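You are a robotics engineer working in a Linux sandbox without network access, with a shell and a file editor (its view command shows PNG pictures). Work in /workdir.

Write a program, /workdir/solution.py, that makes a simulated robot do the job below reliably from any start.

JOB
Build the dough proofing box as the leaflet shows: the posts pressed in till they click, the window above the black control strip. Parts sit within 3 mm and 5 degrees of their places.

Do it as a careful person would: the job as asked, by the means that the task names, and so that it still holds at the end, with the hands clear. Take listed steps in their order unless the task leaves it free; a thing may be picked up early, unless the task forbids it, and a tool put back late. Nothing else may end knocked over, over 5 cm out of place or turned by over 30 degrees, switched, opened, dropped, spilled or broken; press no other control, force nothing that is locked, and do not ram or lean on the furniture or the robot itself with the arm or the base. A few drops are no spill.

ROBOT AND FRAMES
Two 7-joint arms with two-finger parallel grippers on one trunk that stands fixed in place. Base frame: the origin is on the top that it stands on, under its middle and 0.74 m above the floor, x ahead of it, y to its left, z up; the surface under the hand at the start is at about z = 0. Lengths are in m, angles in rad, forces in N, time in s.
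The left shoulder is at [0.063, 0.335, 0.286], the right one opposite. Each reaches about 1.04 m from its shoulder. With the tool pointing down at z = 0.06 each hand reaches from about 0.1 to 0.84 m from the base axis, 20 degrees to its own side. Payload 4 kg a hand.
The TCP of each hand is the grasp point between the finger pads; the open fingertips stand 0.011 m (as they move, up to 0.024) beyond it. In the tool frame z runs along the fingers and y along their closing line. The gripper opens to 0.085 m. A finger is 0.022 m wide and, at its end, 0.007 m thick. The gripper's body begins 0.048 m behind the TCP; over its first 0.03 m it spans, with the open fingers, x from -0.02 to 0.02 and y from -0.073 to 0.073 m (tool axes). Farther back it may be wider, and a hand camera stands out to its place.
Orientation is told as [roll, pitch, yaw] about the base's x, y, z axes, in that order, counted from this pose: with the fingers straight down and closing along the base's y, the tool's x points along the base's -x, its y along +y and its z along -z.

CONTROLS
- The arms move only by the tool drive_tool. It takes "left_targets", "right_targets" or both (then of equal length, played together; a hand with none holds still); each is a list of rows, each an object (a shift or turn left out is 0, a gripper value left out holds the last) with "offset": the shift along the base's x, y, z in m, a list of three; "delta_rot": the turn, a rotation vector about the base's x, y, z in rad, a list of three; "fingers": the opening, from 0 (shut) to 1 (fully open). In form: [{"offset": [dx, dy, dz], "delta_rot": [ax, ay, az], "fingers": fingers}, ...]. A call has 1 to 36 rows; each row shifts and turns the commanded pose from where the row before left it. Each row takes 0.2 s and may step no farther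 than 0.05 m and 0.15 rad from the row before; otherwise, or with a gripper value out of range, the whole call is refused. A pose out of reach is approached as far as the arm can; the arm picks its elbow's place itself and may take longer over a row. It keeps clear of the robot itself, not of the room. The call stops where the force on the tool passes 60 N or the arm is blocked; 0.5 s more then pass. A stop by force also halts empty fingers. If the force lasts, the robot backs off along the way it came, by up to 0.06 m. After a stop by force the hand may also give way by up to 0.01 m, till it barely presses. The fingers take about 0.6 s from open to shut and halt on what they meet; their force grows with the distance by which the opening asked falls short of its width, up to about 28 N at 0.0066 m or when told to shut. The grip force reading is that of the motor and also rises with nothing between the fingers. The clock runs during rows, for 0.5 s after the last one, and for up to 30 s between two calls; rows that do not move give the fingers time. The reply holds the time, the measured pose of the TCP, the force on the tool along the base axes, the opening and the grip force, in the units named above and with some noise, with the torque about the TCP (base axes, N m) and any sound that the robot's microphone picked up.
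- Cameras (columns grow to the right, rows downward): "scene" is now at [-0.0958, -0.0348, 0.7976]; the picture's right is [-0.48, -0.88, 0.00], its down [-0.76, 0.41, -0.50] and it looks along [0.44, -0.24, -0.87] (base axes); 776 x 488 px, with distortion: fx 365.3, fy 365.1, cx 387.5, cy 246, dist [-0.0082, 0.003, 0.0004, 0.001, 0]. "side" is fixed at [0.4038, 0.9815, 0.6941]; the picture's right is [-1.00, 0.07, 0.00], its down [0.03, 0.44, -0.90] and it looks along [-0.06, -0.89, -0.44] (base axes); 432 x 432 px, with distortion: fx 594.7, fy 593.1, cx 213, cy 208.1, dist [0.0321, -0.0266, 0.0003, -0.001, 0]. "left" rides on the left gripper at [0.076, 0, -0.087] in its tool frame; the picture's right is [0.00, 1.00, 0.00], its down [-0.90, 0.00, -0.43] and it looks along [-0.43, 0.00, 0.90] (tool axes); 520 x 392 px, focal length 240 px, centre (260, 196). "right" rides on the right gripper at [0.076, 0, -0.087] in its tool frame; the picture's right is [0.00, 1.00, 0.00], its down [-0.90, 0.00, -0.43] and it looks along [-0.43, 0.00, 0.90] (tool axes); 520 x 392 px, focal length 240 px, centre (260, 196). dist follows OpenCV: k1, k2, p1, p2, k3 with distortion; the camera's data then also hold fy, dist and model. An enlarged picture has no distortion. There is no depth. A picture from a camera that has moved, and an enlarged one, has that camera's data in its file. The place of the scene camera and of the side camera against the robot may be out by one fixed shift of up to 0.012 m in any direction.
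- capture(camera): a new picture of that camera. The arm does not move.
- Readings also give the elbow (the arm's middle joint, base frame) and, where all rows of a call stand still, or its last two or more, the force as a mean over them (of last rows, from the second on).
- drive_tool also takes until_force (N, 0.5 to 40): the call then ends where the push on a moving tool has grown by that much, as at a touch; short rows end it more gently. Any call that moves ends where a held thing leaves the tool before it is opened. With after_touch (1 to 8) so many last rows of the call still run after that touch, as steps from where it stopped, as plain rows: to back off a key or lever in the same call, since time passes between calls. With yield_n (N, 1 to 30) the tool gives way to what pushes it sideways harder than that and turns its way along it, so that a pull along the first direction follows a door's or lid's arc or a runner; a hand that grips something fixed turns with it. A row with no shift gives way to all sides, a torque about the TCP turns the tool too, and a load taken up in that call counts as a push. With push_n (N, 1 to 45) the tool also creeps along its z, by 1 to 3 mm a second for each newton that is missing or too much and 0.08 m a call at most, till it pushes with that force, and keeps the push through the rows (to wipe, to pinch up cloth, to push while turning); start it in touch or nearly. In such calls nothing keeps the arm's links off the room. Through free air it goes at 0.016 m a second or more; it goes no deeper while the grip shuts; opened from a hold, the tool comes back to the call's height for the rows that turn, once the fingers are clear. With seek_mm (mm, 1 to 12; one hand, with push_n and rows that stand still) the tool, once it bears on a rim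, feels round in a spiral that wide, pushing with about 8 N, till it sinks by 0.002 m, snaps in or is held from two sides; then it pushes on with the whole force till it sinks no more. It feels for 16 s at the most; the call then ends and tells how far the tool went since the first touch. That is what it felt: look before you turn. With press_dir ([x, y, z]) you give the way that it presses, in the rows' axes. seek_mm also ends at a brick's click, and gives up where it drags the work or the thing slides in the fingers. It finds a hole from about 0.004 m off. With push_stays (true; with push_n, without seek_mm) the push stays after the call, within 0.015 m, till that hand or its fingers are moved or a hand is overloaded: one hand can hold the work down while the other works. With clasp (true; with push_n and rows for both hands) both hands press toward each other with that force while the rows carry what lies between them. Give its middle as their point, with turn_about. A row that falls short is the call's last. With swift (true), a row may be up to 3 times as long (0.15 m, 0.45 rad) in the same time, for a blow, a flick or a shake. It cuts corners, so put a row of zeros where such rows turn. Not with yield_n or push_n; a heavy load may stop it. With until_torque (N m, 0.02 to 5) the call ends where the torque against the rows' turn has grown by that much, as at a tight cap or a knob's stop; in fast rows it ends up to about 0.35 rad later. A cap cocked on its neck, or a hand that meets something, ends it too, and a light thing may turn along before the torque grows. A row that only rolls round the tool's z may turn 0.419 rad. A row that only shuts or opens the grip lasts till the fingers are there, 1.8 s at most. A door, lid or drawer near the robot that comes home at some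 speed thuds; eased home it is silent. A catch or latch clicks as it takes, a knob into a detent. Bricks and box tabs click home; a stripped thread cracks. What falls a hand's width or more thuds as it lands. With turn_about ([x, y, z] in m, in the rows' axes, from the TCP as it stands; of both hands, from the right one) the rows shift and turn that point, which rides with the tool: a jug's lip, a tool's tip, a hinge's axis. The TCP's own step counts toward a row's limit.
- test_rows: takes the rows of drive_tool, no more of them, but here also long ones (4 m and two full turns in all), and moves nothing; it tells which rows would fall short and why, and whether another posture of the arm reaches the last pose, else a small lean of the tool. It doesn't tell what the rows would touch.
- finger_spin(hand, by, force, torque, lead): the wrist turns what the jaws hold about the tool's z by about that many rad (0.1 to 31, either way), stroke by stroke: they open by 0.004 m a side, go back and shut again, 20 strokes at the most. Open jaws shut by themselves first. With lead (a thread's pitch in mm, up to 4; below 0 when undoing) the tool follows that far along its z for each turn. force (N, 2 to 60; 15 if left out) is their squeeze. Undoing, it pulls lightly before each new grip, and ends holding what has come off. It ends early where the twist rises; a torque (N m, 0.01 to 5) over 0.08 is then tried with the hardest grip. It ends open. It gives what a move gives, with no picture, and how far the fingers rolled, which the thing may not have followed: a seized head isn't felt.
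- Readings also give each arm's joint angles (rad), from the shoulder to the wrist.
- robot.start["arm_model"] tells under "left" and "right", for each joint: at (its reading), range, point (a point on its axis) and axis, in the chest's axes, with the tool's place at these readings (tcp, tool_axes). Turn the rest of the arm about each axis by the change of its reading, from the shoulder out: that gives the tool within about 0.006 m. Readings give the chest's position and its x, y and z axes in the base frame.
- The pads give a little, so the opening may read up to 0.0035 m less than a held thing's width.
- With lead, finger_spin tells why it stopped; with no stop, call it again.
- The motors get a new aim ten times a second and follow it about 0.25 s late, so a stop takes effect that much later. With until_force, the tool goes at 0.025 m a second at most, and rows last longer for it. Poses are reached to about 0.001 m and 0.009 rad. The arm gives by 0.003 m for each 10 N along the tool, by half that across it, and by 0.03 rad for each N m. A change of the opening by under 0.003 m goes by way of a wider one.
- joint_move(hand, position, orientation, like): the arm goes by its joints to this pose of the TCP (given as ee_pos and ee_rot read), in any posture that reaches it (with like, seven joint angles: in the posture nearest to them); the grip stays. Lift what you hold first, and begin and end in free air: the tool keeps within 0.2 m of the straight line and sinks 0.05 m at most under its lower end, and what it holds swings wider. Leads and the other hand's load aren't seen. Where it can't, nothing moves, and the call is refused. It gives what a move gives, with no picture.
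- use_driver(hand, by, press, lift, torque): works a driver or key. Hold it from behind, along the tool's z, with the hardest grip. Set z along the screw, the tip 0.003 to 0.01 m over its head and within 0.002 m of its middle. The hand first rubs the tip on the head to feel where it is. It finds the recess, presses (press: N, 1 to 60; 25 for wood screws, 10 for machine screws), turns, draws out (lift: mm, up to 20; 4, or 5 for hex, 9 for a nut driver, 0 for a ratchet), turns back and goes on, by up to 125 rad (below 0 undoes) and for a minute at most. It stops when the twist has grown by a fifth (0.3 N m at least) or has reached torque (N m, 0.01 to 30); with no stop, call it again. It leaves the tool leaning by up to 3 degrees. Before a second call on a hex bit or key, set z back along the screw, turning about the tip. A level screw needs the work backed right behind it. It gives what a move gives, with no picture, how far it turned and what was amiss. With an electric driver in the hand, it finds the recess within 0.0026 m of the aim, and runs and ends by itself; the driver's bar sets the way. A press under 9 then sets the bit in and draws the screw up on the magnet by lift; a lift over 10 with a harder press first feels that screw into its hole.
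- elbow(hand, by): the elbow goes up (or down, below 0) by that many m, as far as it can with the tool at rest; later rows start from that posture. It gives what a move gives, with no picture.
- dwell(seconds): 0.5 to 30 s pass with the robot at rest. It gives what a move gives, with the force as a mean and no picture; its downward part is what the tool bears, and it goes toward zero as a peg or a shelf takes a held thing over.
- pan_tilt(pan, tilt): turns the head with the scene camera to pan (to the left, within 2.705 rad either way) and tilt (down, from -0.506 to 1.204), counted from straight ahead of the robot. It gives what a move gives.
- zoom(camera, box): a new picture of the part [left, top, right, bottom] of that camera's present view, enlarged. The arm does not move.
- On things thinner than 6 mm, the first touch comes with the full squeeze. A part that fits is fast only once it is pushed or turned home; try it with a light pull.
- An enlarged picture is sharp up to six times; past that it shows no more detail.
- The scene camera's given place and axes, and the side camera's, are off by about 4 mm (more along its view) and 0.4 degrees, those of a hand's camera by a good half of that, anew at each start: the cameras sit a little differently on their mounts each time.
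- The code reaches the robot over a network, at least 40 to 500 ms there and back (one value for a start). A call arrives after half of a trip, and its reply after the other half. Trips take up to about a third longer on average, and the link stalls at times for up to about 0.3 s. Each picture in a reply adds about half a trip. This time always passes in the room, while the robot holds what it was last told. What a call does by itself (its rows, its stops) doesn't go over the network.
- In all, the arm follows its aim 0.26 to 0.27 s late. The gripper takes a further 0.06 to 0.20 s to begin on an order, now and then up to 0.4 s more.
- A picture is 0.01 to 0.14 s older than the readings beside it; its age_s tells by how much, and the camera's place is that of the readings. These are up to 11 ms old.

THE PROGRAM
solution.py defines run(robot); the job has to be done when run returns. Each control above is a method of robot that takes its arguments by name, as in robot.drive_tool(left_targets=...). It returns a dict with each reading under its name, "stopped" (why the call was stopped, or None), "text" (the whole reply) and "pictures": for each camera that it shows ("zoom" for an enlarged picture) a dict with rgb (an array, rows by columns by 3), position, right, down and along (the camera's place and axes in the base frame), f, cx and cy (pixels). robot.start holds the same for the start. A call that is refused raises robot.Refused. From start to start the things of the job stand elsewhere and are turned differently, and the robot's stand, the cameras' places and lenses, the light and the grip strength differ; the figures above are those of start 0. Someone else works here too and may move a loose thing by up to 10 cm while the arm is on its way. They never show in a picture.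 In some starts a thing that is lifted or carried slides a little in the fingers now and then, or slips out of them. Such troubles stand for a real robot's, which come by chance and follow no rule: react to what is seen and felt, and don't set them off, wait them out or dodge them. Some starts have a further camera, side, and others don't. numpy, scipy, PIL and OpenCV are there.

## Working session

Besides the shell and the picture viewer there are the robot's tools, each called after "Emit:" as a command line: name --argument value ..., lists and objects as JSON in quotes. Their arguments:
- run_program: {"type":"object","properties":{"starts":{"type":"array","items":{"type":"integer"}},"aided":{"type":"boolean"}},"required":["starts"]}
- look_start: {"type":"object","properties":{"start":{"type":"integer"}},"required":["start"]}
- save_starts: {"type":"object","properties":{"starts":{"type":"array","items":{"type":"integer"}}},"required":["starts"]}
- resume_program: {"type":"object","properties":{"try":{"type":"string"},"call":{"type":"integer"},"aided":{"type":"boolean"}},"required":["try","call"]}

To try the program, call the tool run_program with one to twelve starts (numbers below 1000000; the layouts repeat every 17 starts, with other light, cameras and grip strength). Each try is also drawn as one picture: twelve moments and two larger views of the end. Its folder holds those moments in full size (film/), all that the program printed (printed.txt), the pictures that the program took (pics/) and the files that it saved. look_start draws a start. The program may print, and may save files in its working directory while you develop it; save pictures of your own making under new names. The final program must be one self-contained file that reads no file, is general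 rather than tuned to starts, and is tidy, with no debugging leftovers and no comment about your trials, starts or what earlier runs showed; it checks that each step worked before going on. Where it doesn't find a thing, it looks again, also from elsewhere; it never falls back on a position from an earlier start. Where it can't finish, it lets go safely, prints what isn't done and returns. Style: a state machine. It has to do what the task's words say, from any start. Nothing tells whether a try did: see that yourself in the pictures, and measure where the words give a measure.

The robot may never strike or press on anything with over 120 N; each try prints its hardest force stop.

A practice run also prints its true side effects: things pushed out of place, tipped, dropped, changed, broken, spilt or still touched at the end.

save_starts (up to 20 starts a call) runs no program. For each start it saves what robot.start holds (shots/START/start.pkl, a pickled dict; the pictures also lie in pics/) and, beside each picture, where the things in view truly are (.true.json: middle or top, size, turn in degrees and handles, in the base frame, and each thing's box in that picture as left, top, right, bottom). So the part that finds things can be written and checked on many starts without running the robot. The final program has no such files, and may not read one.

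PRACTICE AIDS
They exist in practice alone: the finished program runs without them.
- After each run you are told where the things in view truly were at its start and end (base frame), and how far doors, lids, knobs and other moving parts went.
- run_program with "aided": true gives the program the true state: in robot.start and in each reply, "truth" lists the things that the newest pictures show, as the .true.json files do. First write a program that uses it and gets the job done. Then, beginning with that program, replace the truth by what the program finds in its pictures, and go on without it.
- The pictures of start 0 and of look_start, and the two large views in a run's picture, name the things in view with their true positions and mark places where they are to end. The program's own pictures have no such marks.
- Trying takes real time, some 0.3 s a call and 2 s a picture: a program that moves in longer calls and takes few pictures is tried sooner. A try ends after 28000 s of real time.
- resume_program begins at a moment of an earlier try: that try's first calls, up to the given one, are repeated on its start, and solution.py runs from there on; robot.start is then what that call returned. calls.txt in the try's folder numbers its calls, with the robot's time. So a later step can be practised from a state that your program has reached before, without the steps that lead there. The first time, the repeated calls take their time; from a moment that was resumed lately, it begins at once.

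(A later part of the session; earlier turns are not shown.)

```bash
cd /workdir && cat src/6_builder.py; cat src/debug.py
```

```text
# ---------------------------------------------------------------- the state machine

TOUCH_FORCE, CLICK_FORCE = 7.0, 32.0
HOVER = 0.007
MOST_TRIES = 5
Plan = namedtuple("Plan", "arm grip seat")


class Builder:
    """Each state is a method that does one step, checks it and gives the next state."""

    def __init__(self, robot):
        self.link = Link(robot)
        self.arms = {side: Arm(self.link, side) for side in ("left", "right")}
        self.eyes = Eyes(self.link, self.arms)
        self.world = World(self.arms)
        self.todo = list(self.world.parts)
        self.plan = None
        self.parked, self.at_rest = set(), {}

    def run(self):
        state = self.survey
        while state:
            try:
                state = state()
            except Trouble as trouble:
                print(f"Trouble: {trouble}")
                state = self.give_up if state != self.give_up else None

    @property
    def part(self):
        return self.todo[0]

    @property
    def arm(self):
        return self.plan.arm

    # ------------------------------------------------------------ moving

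    def travel(self, arm, goal, fingers=None):
        """Takes a hand, and what it holds, to a pose by a clear way. Tells whether it kept its load."""
        self.parked.discard(arm.side)
        held = self.world.on(arm.side)
        load = np.concatenate([shell(block(part.offset, part.kind.size), 0.04) for part in held] or [np.zeros((0, 3))])
        lowest = 0.065 - load[:, 2].min() if held else 0.2
        fixed, loose = self.fixed(arm), self.world.loose()
        if not held:
            arm.relax(fixed + loose)
        stations = arm.route(station(goal), fixed, loose, load, lowest)
        stopped = arm.drive(stations, pace=0.8 if held else 1.0, fingers=fingers)
        if held and not self.holding():
            return False
        if stopped or gap(arm.pose, goal)[0] > 0.015:
            raise Trouble(f"the {arm.side} arm didn't arrive ({stopped})")
        if not held:
            arm.relax(fixed + loose)
        return True

    def park(self, arm):
        """Takes an arm out to its own side, high over the table."""
        if arm.side in self.parked:
            return
        swing, radius = grid(np.linspace(-0.2, 1.3, 7), (0.27, 0.34)).T
        azimuth = arm.outward * swing
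        stations = np.column_stack([arm.shoulder + radius[:, None] * np.column_stack([np.cos(azimuth), np.sin(azimuth)]),
                                    np.full(len(swing), 0.36), azimuth, np.zeros(len(swing))])
        boxes = [Box(box.pose, box.half + 0.03) for box in self.world.room()[:2]]
        self.travel(arm, frame(*stations[np.argmin(arm.rate(stations, boxes, 0) - swing)]))
        self.parked.add(arm.side)
        self.at_rest[arm.side] = arm.body()

    def other(self, arm):
        return self.arms["left" if arm.side == "right" else "right"]

    def fixed(self, arm):
        """What no part of this arm may come near."""
        return self.world.room() + arm.links()[:1] + self.other(arm).body()

    def vantage(self, arm, point, height, heading=None):
        """The cost and the pose of the hand that best shows a point from this height."""
        yaw, pitch = grid(np.arange(-np.pi, np.pi, np.pi / 8), (0, -0.25, -0.5)).T
        turns = frame(yaw=yaw, pitch=pitch)[:, :3, :3]
        sight = turns @ [-0.2, 0, -1]
        eyes = point + sight * (height / sight[:, 2:])
        stations = np.column_stack([eyes - turns @ CAMERA, yaw, pitch])
        turn = np.abs(wrap(yaw - (station(arm.pose)[3] if heading is None else heading)))
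        cost = arm.rate(stations, self.fixed(arm), 0) + turn * (0.3 if heading is None else 2) - pitch
        return cost.min(), frame(*stations[np.argmin(cost)])

    # ------------------------------------------------------------ looking

    def lookouts(self, near):
        """Views of the table: by the head, then by the free hands, nearest to this point first."""
        pan, tilt = self.link.readings["head pan, tilt"]
        yield self.eyes.look("scene")
        table = self.world.where["table"]
        points = apply(table, grid((-0.55, -0.27), np.arange(0.25, 1.3, 0.33), 0))
        for point in sorted(points, key=lambda point: np.linalg.norm(point - near)):
            free = [arm for arm in self.arms.values() if not self.world.on(arm.side)]
            arm = min(free, key=lambda arm: np.linalg.norm(arm.shoulder - point[:2]))
            if not self.world.on(self.other(arm).side):
                self.park(self.other(arm))
            cost, pose = self.vantage(arm, point, 0.46)
            if np.isfinite(cost):
                self.travel(arm, pose)
                yield self.eyes.look(arm.side)

    def find(self, things, near):
        missing = list(things)
        for view in self.lookouts(near):
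            missing = [thing for thing in missing if not self.world.find(thing, view)]
            if not missing:
                return
        raise Trouble(f"can't find: {', '.join(missing)}")

    def holding(self):
        return abs(self.arm.reading("opening") - self.part.kind.width) < min(0.006, 0.6 * self.part.kind.width)

    def measure_hold(self):
        """Finds how the part sits between the fingers, where it can slide and swing."""
        part, hand = self.part, self.arm.pose
        view = self.eyes.look(self.arm.side, self.world.part_boxes([part], 0.012))
        spin = 0.05 if part.kind is LID else 1e-5
        result = fit([view], part.kind.edges, lambda v, _: hand @ frame(v[0], 0, v[1], v[3], v[2]) @ part.offset,
                     (0.003, 0.003, 0.03, spin), (0.005, 0.0025, 0.001))
        self.last_hold = result
        if result.support > 0.5 and part.kind in (POST, RACK, LID):
            part.offset = inverse(hand) @ result.pose

    def hand_at_seat(self):
        """The pose of the hand that puts the held part on its seat."""
        return self.world.where["base"] @ self.plan.seat @ inverse(self.part.offset)

    def height_over_seat(self):
        return self.world.pose(self.part)[2, 3] - self.plan.seat[2, 3]

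    # ------------------------------------------------------------ states

    def survey(self):
        """Finds the walls, clears the head's view and finds every thing of the job."""
        if not self.world.find_room(self.eyes.view("scene", self.eyes.whole["scene"])):
            raise Trouble("can't make out the table")
        for arm in self.arms.values():
            self.park(arm)
        self.world.find_room(self.eyes.look("scene"))
        self.find(["base", "post stand", "panel stand", "lid", "rack", "pan"], apply(self.world.where["table"], (-0.5, 0.2, 0)))
        return self.choose

    def choose(self):
        """Picks the arm, the grip and the seat that suit the next part best."""
        if not self.todo:
            return self.finish
        part, kind = self.part, self.part.kind
        part.tries += 1
        if part.tries > MOST_TRIES:
            raise Trouble(f"the {part.name} won't go in")
        taken = [other.offset for other in self.world.on("base") if other.kind is kind]
        seats = np.array([seat @ frame(yaw=turn) for seat in part.seats for turn in np.arange(kind.symmetry) * 2 * np.pi / kind.symmetry
                          if all(gap(seat, other)[0] > 0.02 for other in taken)])
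        best = (np.inf, None)
        for leans, offsets in (((0,), (0,)), ((0, -0.15, -0.3, -0.45, 0.15, 0.3), kind.offsets)):
            offset, yaw, lean = grid(offsets, np.arange(kind.headings) * 2 * np.pi / kind.headings, leans).T
            grips = frame(offset, 0, kind.grip_height + 0.008 * np.abs(lean), yaw, lean)
            picks = station(self.world.pose(part) @ grips)
            places = station(self.world.where["base"] @ seats[:, None] @ grips).reshape(-1, 5)
            awkward = 4 * np.abs(lean) + 3 * np.maximum(lean, 0) + 40 * np.abs(offset) + 0.5 * np.abs(np.sin(yaw)) * (kind is POST)
            for arm in self.arms.values():
                boxes = self.world.room() + arm.links()[:1] + self.at_rest[self.other(arm).side]
                rise = max(kind.entry + 0.03, 0.12)
                cost = (awkward + arm.rate(picks, boxes, rise) + arm.rate(places, boxes, rise - 0.02).reshape(len(seats), -1)
                        + 0.7 * (arm.side in self.parked) + 1.5 * (arm.side not in self.eyes.calibrated))
                seat, grip = np.unravel_index(np.argmin(cost), cost.shape)
                if cost.min() < best[0]:
                    best = (cost.min(), Plan(arm, grips[grip], seats[seat]))
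            if best[0] < 3.5:
                break
        if best[1] is None:
            raise Trouble(f"no arm can take the {part.name} to its seat")
        self.plan = best[1]
        self.plan_cost = best[0]
        self.park(self.other(self.arm))
        return self.approach if self.arm.side in self.eyes.calibrated else self.calibrate

    def calibrate(self):
        """Looks at the base from three sides, to find both it and how this hand's camera sits on its mount."""
        arm, world, views, seen = self.arm, self.world, [], []
        azimuth = np.arctan2(*(world.where["base"][:2, 3] - arm.shoulder)[::-1])
        first = np.copysign(1.2, wrap(station(arm.pose)[3] - azimuth))
        for turn, height in ((first, 0.27), (0, 0.34), (-first, 0.27)):
            self.travel(arm, self.vantage(arm, apply(world.where["base"], (0, 0, BASE_TOP)), height, azimuth + turn)[1], FULL_OPENING)
            self.link.call("dwell", seconds=0.5)
            views.append(self.eyes.look(arm.side, [block(world.where["base"], BASE_SIZE, 0.025)]))
            if not (world.find("base", views[-1], 0.025) and world.face_strip(views[-1]) and world.measure("base", views[-1])):
                self.find(["base"], world.where["base"][:3, 3])
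                return self.choose
            seen.append(world.where["base"])

        def mounted(values, view):
            view.remount(values[3:])
            return seen[-1] @ frame(values[0], values[1], 0, values[2])

        result = fit(views, world.looks("base")[3], mounted, [0.01, 0.01, 0.1] + [0.003] * 3 + [0.004] * 3,
                     (0.008, 0.004, 0.002, 0.001), world.screens("base"))
        self.last_calibration = result
        if result.support > 0.7:
            world.where["base"], self.eyes.mounts[arm.side] = result.pose, result.values[3:]
            self.eyes.calibrated.add(arm.side)
            self.part.tries -= 1
        return self.choose

    def approach(self):
        """Goes over the part and looks at it twice on the way down."""
        part, arm, world = self.part, self.arm, self.world
        planned = world.pose(part)
        low = part.kind.size[2] - part.kind.grip_height + 0.04
        self.travel(arm, raised(planned @ self.plan.grip, part.kind.look_height), part.kind.gape)
        for height in (low, low):
            view = self.eyes.look(arm.side, world.boxes(part.holder, 0.03))
            if not world.track(part.holder, view):
                return self.search
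            shift, turn = gap(world.pose(part), planned)
            if shift > 0.035 or turn > 0.25:
                return self.choose
            arm.move(raised(world.pose(part) @ self.plan.grip, height))
        return self.grip

    def grip(self):
        """Lowers the open fingers around the part, shuts them and lifts it clear."""
        part, arm = self.part, self.arm
        target = self.world.pose(part) @ self.plan.grip
        arm.move(target, until_force=TOUCH_FORCE)
        if arm.pose[2, 3] < target[2, 3] + 0.004:
            arm.settle(target)
            arm.set_fingers(0)
            if self.holding():
                offset = inverse(arm.pose) @ self.world.pose(part)
                nominal = inverse(self.plan.grip)
                slide = (offset @ self.plan.grip)
                self.source = part.holder
                part.holder, part.offset = arm.side, frame(slide[0, 3], 0, slide[2, 3], 0, station(slide)[4]) @ nominal
                if part.name in self.world.where:
                    del self.world.where[part.name]
                arm.move(raised(arm.pose, 0.035), pace=0.25)
                return self.carry if self.holding() else self.lost
            arm.set_fingers(part.kind.gape)
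        arm.move(raised(target, part.kind.look_height))
        return self.choose

    def carry(self):
        """Takes the part over its seat and looks at the base from there."""
        part, arm, world = self.part, self.arm, self.world
        self.measure_hold()
        height = max(part.kind.entry + 0.02, 0.1) - self.plan.seat[2, 3]
        if not self.travel(arm, raised(self.hand_at_seat(), height)):
            return self.lost
        if part.kind is not LID and not world.track("base", self.eyes.look(arm.side, world.boxes("base", 0.02))):
            raise Trouble("lost the base")
        return self.align

    def align(self):
        """Holds the part just over its seat and corrects for how it sits in the fingers."""
        hover = self.part.kind.entry + HOVER - self.plan.seat[2, 3]
        self.arm.move(raised(self.hand_at_seat(), hover + 0.005), pace=0.5)
        self.measure_hold()
        self.arm.settle(raised(self.hand_at_seat(), hover))
        return self.seat if self.holding() else self.lost

    def seat(self):
        """Lowers the part by touch till it rests on its seat, or clicks into it."""
        part, arm = self.part, self.arm
        target = self.hand_at_seat()
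        self.link.sounds = ""
        inside = part.kind.entry - 0.006 - self.plan.seat[2, 3]
        heights = [*np.linspace(inside, 0.006, 1 + int(inside / 0.03)), -0.004] if inside > 0.006 else [-0.004]
        for height in heights:
            slow = height in (heights[0], heights[-1])
            force = CLICK_FORCE if part.kind is POST and height < 0 else TOUCH_FORCE
            if arm.move(raised(target, height), pace=0.05 if slow else 0.12, until_force=force):
                break
        if not self.holding():
            return self.lost
        if self.height_over_seat() < 0.003:
            return self.release
        part.tries += 1
        if part.tries > MOST_TRIES:
            raise Trouble(f"the {part.name} won't go in")
        arm.move(raised(target, part.kind.entry + 0.02 - self.plan.seat[2, 3]), pace=0.3)
        return self.carry

    def release(self):
        part, arm = self.part, self.arm
        arm.set_fingers(part.kind.gape)
        part.holder, part.offset = "base", self.plan.seat
        arm.move(raised(arm.pose, part.kind.look_height), pace=0.7)
        return self.check

    def check(self):
        self.world.track("base", self.eyes.look(self.arm.side, self.world.boxes("base", 0.02)))
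        self.todo.pop(0)
        return self.choose

    def lost(self):
        part, arm = self.part, self.arm
        part.holder, part.offset = part.name, np.eye(4)
        self.near = arm.pose[:3, 3] * [1, 1, 0]
        self.eyes.look(arm.side)
        arm.move(raised(arm.pose, 0.1), fingers=FULL_OPENING)
        self.eyes.look(arm.side)
        self.eyes.look("scene")
        if part.kind not in (PAN, RACK, LID):
            raise Trouble(f"dropped the {part.name}")
        return self.search

    def search(self):
        part = self.part
        near = self.world.where[part.holder][:3, 3] if part.holder in self.world.where else self.near
        self.find([part.holder], near)
        return self.choose

    def finish(self):
        for arm in self.arms.values():
            self.park(arm)
        print("The proofing box is built.")

    def give_up(self):
        print("Not done: " + ", ".join(part.name for part in self.todo))


def run(robot):
    Builder(robot).run()


# ================= development hooks (not part of the final program)
import pickle, time, copy, traceback, builtins
np.set_printoptions(precision=4, suppress=True, linewidth=200)
D = type("D", (), dict(n=0, state="", b=None, truth=[], t0=time.time(), cpu=0))
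NAMES = {"base": "proofer base", "pan": "water pan", "rack": "slatted rack", "lid": "proofer lid", "post stand": "post stand", "panel stand": "panel stand",
         "post": "corner post", "back panel": "long back panel", "side panel": "short side panel", "window": "clear window panel"}
def fmt(p):
    s = station(p); return "(%.4f %.4f %.4f y%.1f p%.1f)" % (*s[:3], np.degrees(s[3]), np.degrees(s[4]))
def versus(name, pose, h):
    L = [t for t in D.truth if t["name"] == NAMES[name.rstrip(" 1234")]]
    if not L: return ""
    c = apply(pose, (0, 0, h / 2)); t = min(L, key=lambda t: np.linalg.norm(c - t["centre"]))
    e = (np.array(t["centre"]) - c) @ pose[:3, :3] * 1e3
    return " TRUE-EST(%.1f %.1f %.1f y%.1f tilt%d)" % (*e, wrap(t["yaw"] - np.degrees(station(pose)[3]), 90), t["tilt"])
def hook(cls, name):
    def deco(f):
        old = getattr(cls, name)
        def new(self, *a, **k): return f(old, self, *a, **k)
        new.__name__ = name; setattr(cls, name, new)
    return deco
@hook(Link, "call")
def _(old, self, control, **a):
    r = old(self, control, **a); D.n += 1
    if "truth" in r and r.get("pictures"): D.truth = r["truth"]
    if control == "drive_tool":
        h = "left" if "left_targets" in a else "right"
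        extra = [(k, v) for k, v in r.items() if k not in self.robot.start and "allow" not in k and "so far" not in k and not k.startswith("stopped")]
        if r["stopped"] or extra or "until_force" in a or "push_n" in a or "fingers" in a[h + "_targets"][0] and len(a[h + "_targets"]) == 1:
            print("      #%d" % D.n, h[0], fmt(D.b.arms[h].pose), "F", r[h + "_wrist_force"], "op", r[h + "_opening"], str(r["stopped"] or "")[:70], extra or "")
    return r
@hook(Eyes, "view")
def _(old, self, camera, shot):
    v = old(self, camera, shot); b = D.b
    part = b.todo[0].name if b.todo else "end"
    d = dict(shot={**shot, "rgb": cv2.imencode(".png", np.asarray(shot["rgb"]))[1]}, camera=camera, mount=self.mounts[camera].copy(), truth=D.truth,
             readings={k: x for k, x in self.link.readings.items() if k not in ("pictures", "text", "truth")}, model=self.link.robot.start.get("arm_model"),
             where=copy.deepcopy(b.world.where), leaflets=list(b.world.leaflets), parts=[(p.holder, p.offset.copy()) for p in b.world.parts], part=part, state=D.state,
             plan=b.plan and (b.plan.arm.side, b.plan.grip, b.plan.seat))
    pickle.dump(d, open("v%03d_%s_%s_%s.pkl" % (D.n, part.replace(" ", ""), D.state, camera), "wb"))
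    return v
_fit, _search = fit, search
def fit(*a, **k):
    D.fit = _fit(*a, **k); return D.fit
def search(*a, **k):
    D.search = _search(*a, **k); return D.search
def height(w, thing):
    return {"base": BASE_SIZE, **STANDS}[thing][2] if thing in ("base", *STANDS) else w.on(thing)[0].kind.size[2]
@hook(World, "find")
def _(old, self, thing, view, reach=None):
    r = old(self, thing, view, reach)
    print("    #%d find" % D.n, thing, reach, "%.2f" % D.search[1], (fmt(self.where[thing]) + versus(thing, self.where[thing], height(self, thing))) if r else "NO"); return r
@hook(World, "measure")
def _(old, self, thing, view):
    r = old(self, thing, view)
    print("    #%d measure" % D.n, thing, "%.2f/%d" % (D.fit.support, D.fit.count), np.round(D.fit.values * 1e3, 1), versus(thing, D.fit.pose, height(self, thing)), "" if r else "NO"); return r
@hook(World, "find_room")
def _(old, self, view):
    r = old(self, view); print("    room", r, fmt(self.where["table"]), [fmt(p) for p in self.leaflets]); return r
@hook(Builder, "measure_hold")
def _(old, self, *a):
    before = self.world.pose(self.part); r = old(self, *a); p = self.part
    print("    #%d hold" % D.n, "%.2f/%d" % (D.fit.support, D.fit.count), np.round(D.fit.values * 1e3, 1), "before", versus(p.name, before, p.kind.size[2]), "after", versus(p.name, self.world.pose(p), p.kind.size[2]))
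    if D.state == "align" and EXTRA: self.eyes.look("scene", self.world.part_boxes([p], 0.03))
    return r
EXTRA = True
for _name in STATES if "STATES" in globals() else "survey choose calibrate approach grip carry align seat release check lost search finish give_up".split():
    @hook(Builder, _name)
    def _(old, self, name=_name):
        D.state, D.b = name, self
        print("#%d t=%.0f real=%.0f %s %s" % (D.n, self.link.readings["clock"], time.time() - D.t0, name.upper(), self.todo[0].name if self.todo else ""))
        r = old(self)
        if name == "choose" and self.todo and self.plan: print("    plan", self.plan.arm.side, "grip", fmt(self.plan.grip), "seat", fmt(self.plan.seat), "cost %.2f" % getattr(self, "plan_cost", 0))
        if name == "calibrate": print("    mount %.2f/%d" % (D.fit.support, D.fit.count), np.round(self.eyes.mounts[self.arm.side] * 1e3, 2), versus("base", self.world.where["base"], 0.039))
        if name == "seat" and self.part.holder in self.arms: print("    over seat %.1f" % (1e3 * self.height_over_seat()), self.link.sounds.split())
        if name == "check":
            for p in self.world.on("base")[-1:]: print("    placed", p.name, versus(p.name, self.world.pose(p), p.kind.size[2]))
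        return r
```

```bash
cd /workdir && cat tmp/ed.py tmp/fake.py tmp/pl.sh tmp/lay.py tmp/mm.py tmp/tsurvey.py; cat tmp/o1.txt tmp/o2.txt | head -50
```

```text
def ed(f,*pairs):
    p='/workdir/src/'+f; s=open(p).read()
    for a,b in zip(pairs[::2],pairs[1::2]):
        assert s.count(a)==1,(f,s.count(a),a)
        s=s.replace(a,b)
    open(p,'w').write(s)
def fn(f,name,new,cls=None):
    """replace a whole def (or add after, if new starts with +)"""
    import re
    p='/workdir/src/'+f; L=open(p).read().split('\n'); k=0
    if cls: k=[i for i,l in enumerate(L) if l.startswith('class '+cls)][0]
    i=[i for i,l in enumerate(L) if i>=k and re.match(r'\s*def '+name+r'\(',l)][0]
    ind=len(L[i])-len(L[i].lstrip()); j=i+1
    while j<len(L) and (not L[j].strip() or len(L[j])-len(L[j].lstrip())>ind): j+=1
    while not L[j-1].strip(): j-=1
    if new.startswith('+'): L[j:j]=['']*(1 if ind else 2)+new[1:].strip('\n').split('\n')
    elif not new: del L[i:j+(1 if ind else 2)]
    else: L[i:j]=new.strip('\n').split('\n')
    open(p,'w').write('\n'.join(L))
"""Kinematic stand-in robot with true places: tests only the planning."""
import sys,pickle,time,glob; sys.path.insert(0,'/workdir/tmp')
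sys.argv=sys.argv+['']
from lay import truth
exec(''.join(open(f).read() for f in sorted(glob.glob('/workdir/src/[1-9]_*.py'))))
np.set_printoptions(precision=3,suppress=True,linewidth=200)
def tpose(s):
    T=truth(s%17); 
    for k,v in truth(s%17+17).items():
        if len(v)>len(T.get(k,[])): T[k]=v
    o={}
    def f(t,dy=0): return frame(t['centre'][0],t['centre'][1],0,np.radians(t['yaw']))@frame(y=dy)
    for k,n in dict(base='proofer base',lid='proofer lid',pan='water pan',rack='slatted rack').items(): o[k]=f(T[n][0])
    o['panel stand']=f(T['long back panel'][0],-0.063)
    o['post stand']=frame(*np.mean([t['centre'][:2] for t in T['corner post']],0),0,np.radians(T['corner post'][0]['yaw']))
    return o
class Fake:
    class Refused(Exception): pass
    def __init__(s,n):
        s.start=pickle.load(open(f'/workdir/shots/{n}/start.pkl','rb')); s.r=dict(s.start); s.rows=0; s.worst=1; s.q=0
    def drive_tool(s,**k):
        h='left' if 'left_targets' in k else 'right'; arm=s.b.arms[h]; p=arm.pose; P=[]
        for r in k[h+'_targets']:
            assert np.linalg.norm(r.get('offset',[0]))<=0.05 and np.linalg.norm(r.get('delta_rot',[0]))<=0.15,r
            p=p.copy(); p[:3,3]+=r.get('offset',0); p[:3,:3]=rigid((0,0,0),r.get('delta_rot',(0,0,0)))[:3,:3]@p[:3,:3]; P.append(station(p))
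            if 'fingers' in r: s.r[h+'_opening']=r['fingers']*0.085 or s.b.part.kind.width
        s.rows+=len(P)+2.5
        q,j,miss=arm.chain.follow(arm.angles,np.array([P])); room=arm.clearance(np.array([P]),j,s.b.fixed(arm))[0]
        if (miss[0]>0.003 or room<0.01) and s.state not in('align','seat','release'): print('   !! miss %.3f room %.3f'%(miss[0],room),s.state,s.b.todo[0].name if s.b.todo else '',q[0,-1])
        s.r=dict(s.r); s.r[h+'_joint angles']=q[0,-1]; s.r[h+'_ee_pos']=p[:3,3]; s.r[h+'_ee_rot']=Rotation.from_matrix((p@frame(yaw=np.pi))[:3,:3]).as_euler('xyz'); s.r['stopped']=None
        return s.r
    def joint_move(s,hand,like,**k): s.r=dict(s.r); s.r[hand+'_joint angles']=np.array(like); s.rows+=12; s.q+=1; return s.r
    def dwell(s,**k): return s.r
def test(n):
    f=Fake(n); b=Builder(f); f.b=b; tp=tpose(n); t0=time.time()
    v0=b.eyes.view('scene',f.start['pictures']['scene']); b.world.find_room(v0); b.world.find_room=lambda v:True
    b.eyes.look=lambda *a:None; b.find=lambda *a:b.world.where.update(tp); b.world.track=lambda *a:True; b.measure_hold=lambda *a:None
    def cal(): b.eyes.calibrated.add(b.arm.side); b.part.tries-=1; return b.choose
    b.calibrate=cal; st=b.survey; o=''
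    try:
        while st:
            f.state=st.__name__; st=st()
            if f.state=='grip': g=station(b.plan.grip); o+=' %s:%s%.1f'%(b.part.name[:2],b.arm.side[0],b.plan_cost)+('(%.0f,%.2f)'%(g[0]*1e3,g[4]) if g[0] or abs(g[4])>0.01 else '')
    except Trouble as t: o+=' TROUBLE %s in %s %s'%(t,f.state,b.part.name)
    print(n,o,'sim %.0f cpu %.0f jm %d'%(f.rows*0.2,time.time()-t0,f.q),flush=True)
if __name__=='__main__':
    for n in eval(sys.argv[1]): test(n)
cd /workdir; export OMP_NUM_THREADS=1 OPENBLAS_NUM_THREADS=1; (python3 tmp/fake.py "range(9)" > tmp/o1.txt 2>&1 &  python3 tmp/fake.py "range(9,17)" > tmp/o2.txt 2>&1; wait); cat tmp/o1.txt tmp/o2.txt | grep -v "is built" | cut -c1-260
import json,glob,pickle,numpy as np
def truth(s):
    T={}
    for f in sorted(glob.glob(f'/workdir/shots/{s}/pics/*.true.json')):
        for t in json.load(open(f))['things']:
            L=T.setdefault(t['name'],[])
            if not any(np.linalg.norm(np.array(t['centre'])-u['centre'])<0.005 for u in L): L.append(t)
    return T
if __name__=='__main__':
    for s in range(17):
        T=truth(s); st=pickle.load(open(f'/workdir/shots/{s}/start.pkl','rb'))
        o=f'{s:2d} '
        for n in ['proofer base','water pan','slatted rack','proofer lid','panel stand','post stand','leaflet']:
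            if n in T: t=T[n][0]; o+=f"{n.split()[-1 if 'stand' not in n else 0][:4]}({t['centre'][0]:.2f},{t['centre'][1]:.2f},{t['yaw']:.0f}) "
            else: o+=n+'? '
        print(o, list(st['pictures']))
import sys,cv2,numpy as np
# usage: mm.py out cols files...
out=sys.argv[1]; cols=int(sys.argv[2]); fs=sys.argv[3:]
ims=[cv2.imread(f) for f in fs]
H=max(i.shape[0] for i in ims); W=max(i.shape[1] for i in ims)
rows=(len(ims)+cols-1)//cols
M=np.zeros((rows*H,cols*W,3),np.uint8)
for k,(i,f) in enumerate(zip(ims,fs)):
    r,c=divmod(k,cols); M[r*H:r*H+i.shape[0],c*W:c*W+i.shape[1]]=i
    cv2.putText(M,f.split('/')[-1][:-4],(c*W+3,r*H+14),0,0.45,(0,0,255),1)
cv2.imwrite(out,M)
import sys,pickle,time,glob; sys.path.insert(0,'/workdir/tmp')
exec(''.join(open(f).read() for f in sorted(glob.glob('/workdir/src/[1-4]_*.py'))))
from lay import truth
def tpose(T):
    o={}
    def f(t,dy=0): return frame(t['centre'][0],t['centre'][1],0,np.radians(t['yaw']))@frame(y=dy)
    for k,n in dict(base='proofer base',lid='proofer lid',pan='water pan',rack='slatted rack').items():
        if n in T: o[k]=f(T[n][0])
    if 'leaflet' in T: o['leaflet']=f(T['leaflet'][0],-0.0965)
    if 'long back panel' in T: o['panels']=f(T['long back panel'][0],-0.063)
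    if len(T.get('corner post',[]))==4: o['posts']=frame(*np.mean([t['centre'][:2] for t in T['corner post']],0),0,np.radians(T['corner post'][0]['yaw']))
    return o
def robot_boxes(st):
    chest=rigid(st['chest position']); B=MAST[:1]
    for h in('left','right'):
        c=Chain(st['arm_model'][h],chest); q=st[h+'_joint angles']; B+=c.boxes(q)+hand_boxes(c.forward(np.array([q]))[0][0],0.085)
    return B
def draw(img,v,pose,size,col):
    b=block(pose,size); P=v.project(apply(b.pose,grid(both(1),both(1),both(1))*b.half))
    for i in range(8):
        for k in(1,2,4):
            if not i&k: cv2.line(img,tuple(P[i].astype(int)),tuple(P[i|k].astype(int)),col,1)
if __name__=='__main__':
  for s in eval(sys.argv[1]):
    st=pickle.load(open(f'/workdir/shots/{s}/start.pkl','rb')); tp=tpose(truth(s))
    v=View(st['pictures']['scene'],np.zeros(6)).hide(robot_boxes(st)); o=f'{s:2d}'; t0=time.time()
    img=v.rgb[:,:,::-1].astype('u1').copy(); img[v.hidden>0]//=2
    tab,sc=search(v,table_cues,grid(np.arange(0.55,0.9,0.02),np.arange(-1.4,-0.35,0.02),0,spread(0.24,13)),0.02,0.04,rounds=1)
    o+=' table %.2f (%.2f %.2f %.0f)'%(sc,*tab[:2,3],np.degrees(station(tab)[3])); draw(img,v,tab@frame(-0.4,1),(0.8,2,0),(255,0,255))
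    def places(step,yaws): 
        p=grid(np.arange(-0.78,-0.02,step),np.arange(0.03,1.5,step),0,yaws); p[:,:3]=apply(tab,p[:,:3]); return p
    half=lambda d: np.arange(0,np.pi,d)
    for k,m,step,yaws,size in [('leaflet',leaflet_cues,0.012,-np.pi/2+spread(0.4,9),(0.42,0.01,0.01)),('base',base_cues,0.009,half(0.1),BASE_SIZE),('lid',lid_cues,0.01,half(0.12),LID_SIZE),
        ('posts',post_stand_cues(POST_SLOTS),0.009,half(0.12),POST_STAND_SIZE),('panels',panel_stand_cues([(-.021,.129),(.021,.129),(.063,.179)]),0.008,-np.pi+half(0.1),(0.179,0.164,0.122)),
        ('rack',rack_cues,0.007,half(0.1),RACK_SIZE),('pan',pan_cues,0.007,half(0.2),PAN_SIZE)]:
        if len(sys.argv)>2 and k not in sys.argv[2]: continue
        t1=time.time()
        p,sc=search(v,m,places(step,yaws),step,yaws[1]-yaws[0]); draw(img,v,p,size,(0,255,0))
        e='?' if k not in tp else '%3.0f %3.0f'%(1e3*gap(p,tp[k])[0],np.degrees(wrap(station(p)[3]-station(tp[k])[3],np.pi)))
        o+=f' |{k} {sc:.2f} {e}'
        if sc>0.55 and k in('base','lid'): v.hide([block(p,size)])
    print(o,'%.1fs'%(time.time()-t0),flush=True); cv2.imwrite(f'/workdir/tmp/s{s}.png',img)
   !! miss 0.000 room 0.006 carry post 4 [ 1.414  0.891  0.16   0.739 -0.244  1.609 -0.921]
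The proofing box is built.
0  pa:r2.9(0,0.30) ra:r2.0(-20,0.15) po:r0.0 po:r0.1 po:r0.5 po:l6.8(0,0.15) ba:l1.6(0,-0.15) si:l0.7 si:r0.8 wi:r0.1 li:r1.9 sim 379 cpu 5 jm 14
1  pa:r1.5 ra:r0.3 po:r0.1 po:r1.7 po:l0.8 po:l0.2 ba:l0.2 si:r0.7 si:r0.0 wi:r0.3 TROUBLE the left arm has no clear way in approach lid sim 331 cpu 3 jm 9
The proofing box is built.
2  pa:r1.9(0,0.15) ra:r0.1 po:l0.9 po:l0.2 po:l1.3 po:l4.2(0,0.30) ba:l0.3 si:l0.3 si:l2.6(0,0.30) wi:l2.5 li:l0.1 sim 373 cpu 3 jm 11
3  pa:r0.9 ra:r0.4 po:l0.9 po:l0.2 po:l0.3 po:l0.2 ba:l0.2 si:l0.1 si:l0.2 TROUBLE the right arm has no clear way in approach window sim 300 cpu 3 jm 7
   !! miss 0.004 room 0.063 approach window [ 0.687  0.538 -1.169  1.717  0.609  1.115 -0.585]
4  pa:r4.4(-20,0.30) ra:r3.0(0,0.30) po:r0.1 po:r0.1 po:r1.7 po:r2.7(0,0.30) ba:r0.2 si:r0.1 si:r2.1 wi:l1.5(0,-0.15) TROUBLE the left arm has no clear way in choose lid sim 337 cpu 4 jm 13
The proofing box is built.
5  pa:r1.2 ra:r1.2 po:l0.9 po:l0.2 po:l0.2 po:l0.2 ba:l0.4 si:l0.2 si:l0.2 wi:l1.6 li:r1.1 sim 372 cpu 4 jm 12
   !! miss 0.015 room 0.047 approach side panel 2 [ 1.033  0.939 -0.708  0.73   0.448  1.495  0.772]
6  pa:r3.3(20,0.00) ra:r0.3 po:r0.1 po:l0.9 po:l0.5 po:l0.4 ba:l1.0 si:l2.1(15,0.15) si:r4.1(0,-0.15) wi:r0.7 TROUBLE the left arm has no clear way in approach lid sim 361 cpu 4 jm 16
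7  pa:r2.9(0,0.30) ra:r0.2 po:l1.7 po:l0.3 po:l1.2 po:l2.8 ba:l0.2 si:l0.4 si:l3.4 TROUBLE the right arm has no clear way in approach window sim 331 cpu 4 jm 12
The proofing box is built.
8  pa:r4.2 ra:r0.2 po:r0.1 po:r0.1 po:l1.3 po:l1.0 ba:l0.3 si:r0.7 si:r3.6 wi:r0.2 li:r2.2(0,0.30) sim 368 cpu 5 jm 13
The proofing box is built.
9  pa:r0.9 ra:r0.2 po:r0.1 po:r0.1 po:r0.1 po:r0.4 ba:r0.2 si:r0.0 si:r0.1 wi:r0.2 li:r1.1 sim 339 cpu 3 jm 8
10  pa:r0.8 ra:r0.1 po:r0.2 po:r0.2 po:r0.3 po:l0.8 TROUBLE the left arm has no clear way in choose back panel sim 183 cpu 2 jm 5
11  pa:r1.9(0,0.15) ra:r1.2(0,0.15) po:r0.1 po:r0.1 po:l1.7 po:l0.8(0,-0.15) TROUBLE the left arm has no clear way in choose back panel sim 191 cpu 3 jm 6
12  TROUBLE the right arm has no clear way in approach pan sim 18 cpu 1 jm 2
   !! miss 0.000 room 0.006 approach pan [-0.987  0.177  0.094  2.297 -0.034  0.818 -0.029]
   !! miss 0.000 room 0.006 approach pan [-1.017  0.447  0.067  2.414 -0.09   0.433  0.029]
   !! miss 0.000 room 0.006 approach pan [-1.017  0.447  0.067  2.414 -0.09   0.433  0.029]
   !! miss 0.000 room 0.006 grip pan [-1.035  0.553  0.045  2.435 -0.109  0.306  0.046]
   !! miss 0.000 room 0.006 grip pan [-1.035  0.553  0.045  2.435 -0.109  0.306  0.046]
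   !! miss 0.000 room 0.006 grip pan [-1.012  0.43   0.072  2.409 -0.088  0.455  0.027]
   !! miss 0.000 room 0.006 carry pan [ 0.365  0.615 -0.4    1.703  0.146  0.976 -0.869]
13  pa:r7.7(20,0.15) ra:r0.3 po:r0.1 po:r0.2 po:l1.0 po:l0.3 ba:l0.2 si:l0.6 si:r0.8 wi:r0.1 TROUBLE the left arm has no clear way in approach lid sim 339 cpu 4 jm 8
The proofing box is built.
14  pa:r0.8 ra:r0.1 po:l0.9 po:l0.1 po:l1.4 po:l2.5 ba:l0.2 si:l0.7 si:r3.0(0,-0.45) wi:r2.4(0,-0.45) li:l0.8 sim 421 cpu 4 jm 24
The proofing box is built.
15  pa:r1.1 ra:r0.2 po:r0.0 po:r0.0 po:l0.9 po:l0.3 ba:l0.1 si:l0.2 si:l0.2 wi:l0.0 li:l1.5(0,-0.30) sim 340 cpu 4 jm 5
The proofing box is built.
16  pa:r1.6 ra:r0.8 po:r0.1 po:r0.1 po:r0.1 po:l1.3 ba:l0.0 si:l0.2 si:r0.7 wi:r0.7 li:r2.4 sim 380 cpu 4 jm 15
```

View /workdir/start0/pics/000_scene.png

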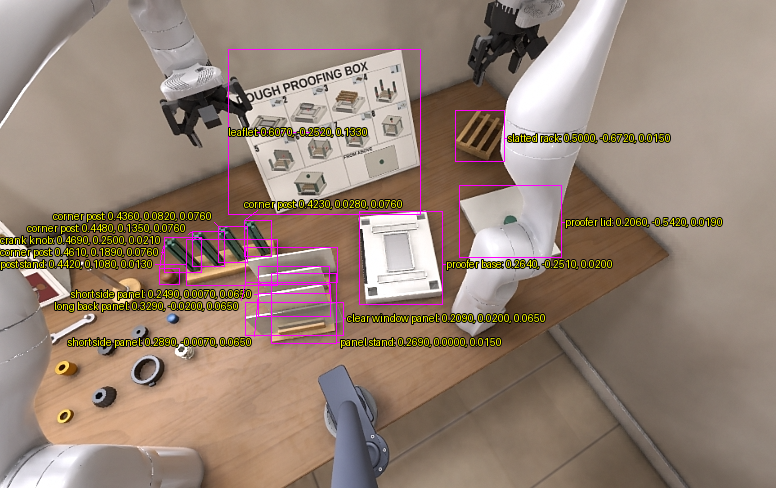

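```bash
cd /workdir && python3 tmp/lay.py | head -60; ls shots/0 shots/0/pics runs/008_start3
```

```text
 0 base(0.26,-0.25,158) pan(0.34,-0.73,-141) rack(0.50,-0.67,120) lid(0.21,-0.54,170) pane(0.27,0.00,-108) post(0.44,0.11,-103) leaf(0.61,-0.25,-95)  ['scene', 'right', 'left', 'side']
 1 base(0.31,-0.05,127) pan(0.31,-0.54,-102) rack(0.55,-0.35,-136) lid(0.27,-0.32,7) pane(0.27,0.25,-90) post(0.45,0.24,-75) leaf(0.64,-0.01,-92)  ['scene', 'right', 'left', 'side']
 2 base(0.28,0.22,-179) pan(0.30,-0.32,-3) rack(0.46,-0.15,-171) lid(0.22,-0.08,-137) panel stand? post stand? leaflet?  ['scene', 'right', 'left', 'side']
 3 base(0.31,0.02,8) pan(0.32,-0.48,78) rack(0.57,-0.35,171) lid(0.29,-0.26,33) panel stand? post(0.49,0.30,-92) leaf(0.63,-0.03,-92)  ['scene', 'right', 'left', 'side']
 4 base(0.28,-0.35,-113) pan(0.31,-0.91,-104) rack(0.37,-0.65,-157) lid(0.09,-0.63,-18) panel stand? post(0.35,-0.05,-81) leaf(0.57,-0.32,-81)  ['scene', 'right', 'left', 'side']
 5 base(0.36,-0.02,-118) pan(0.37,-0.51,-78) rack(0.62,-0.33,-155) lid(0.34,-0.32,16) panel stand? post(0.48,0.31,-94) leaf(0.64,-0.01,-90)  ['scene', 'right', 'left', 'side']
 6 base(0.23,0.00,180) pan(0.27,-0.48,-63) rack(0.44,-0.38,85) lid(0.25,-0.29,-92) panel stand? post(0.43,0.29,-92) leaf(0.59,-0.04,-90)  ['scene', 'right', 'left', 'side']
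 7 base(0.24,0.05,-27) pan(0.27,-0.38,11) rack(0.57,-0.34,168) lid(0.25,-0.22,172) panel stand? post stand? leaflet?  ['scene', 'right', 'left', 'side']
 8 base(0.22,-0.03,-8) pan(0.30,-0.56,-7) rack(0.56,-0.34,146) lid(0.27,-0.33,-168) panel stand? post(0.44,0.22,-95) leaf(0.63,0.02,-90)  ['scene', 'right', 'left', 'side']
 9 base(0.38,-0.24,-88) pan(0.41,-0.71,-6) rack(0.49,-0.56,2) lid(0.22,-0.54,1) pane(0.31,0.08,-89) post(0.47,0.10,-93) leaf(0.63,-0.20,-90)  ['scene', 'right', 'left', 'side']
10 base(0.34,-0.35,16) pan(0.34,-0.83,162) rack(0.57,-0.70,-1) lid(0.16,-0.64,158) panel stand? post(0.43,-0.05,-74) leaf(0.61,-0.22,-89)  ['scene', 'right', 'left', 'side']
11 base(0.28,-0.24,-152) pan(0.26,-0.71,34) rack(0.57,-0.63,-111) lid(0.22,-0.51,-178) pane(0.31,0.06,-121) post(0.49,0.02,-86) leaf(0.65,-0.22,-90)  ['scene', 'right', 'left', 'side']
12 base(0.23,-0.52,142) pan(0.31,-1.04,-88) rack(0.56,-0.86,-78) lid(0.24,-0.82,-161) panel stand? post stand? leaf(0.63,-0.53,-94)  ['scene', 'right', 'left', 'side']
13 base(0.41,-0.05,176) pan(0.18,-0.54,115) rack(0.57,-0.41,-92) lid(0.29,-0.32,-164) pane(0.26,0.22,-96) post(0.43,0.24,-95) leaf(0.65,-0.06,-90)  ['scene', 'right', 'left', 'side']
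14 base(0.23,0.10,123) pan(0.35,-0.36,-12) rack(0.46,-0.23,9) lid(0.12,-0.17,174) panel stand? post stand? leaflet?  ['scene', 'right', 'left', 'side']
15 base(0.35,-0.11,-72) pan(0.32,-0.56,47) rack(0.58,-0.50,5) lid(0.26,-0.39,-4) pane(0.32,0.16,-59) post(0.49,0.17,-97) leaflet?  ['scene', 'right', 'left', 'side']
16 base(0.29,-0.20,106) pan(0.46,-0.44,-138) rack(0.50,-0.62,-124) lid(0.23,-0.52,150) pane(0.23,0.07,-88) post(0.43,0.08,-83) leaf(0.64,-0.14,-95)  ['scene', 'right', 'left', 'side']
runs/008_start3:
calls.txt
film
film.png
pics
printed.txt
solution.py

shots/0:
pics
start.pkl

shots/0/pics:
000_left.json
000_left.png
000_left.true.json
000_right.json
000_right.png
000_right.true.json
000_scene.json
000_scene.png
000_scene.true.json
000_side.json
000_side.png
000_side.true.json
```

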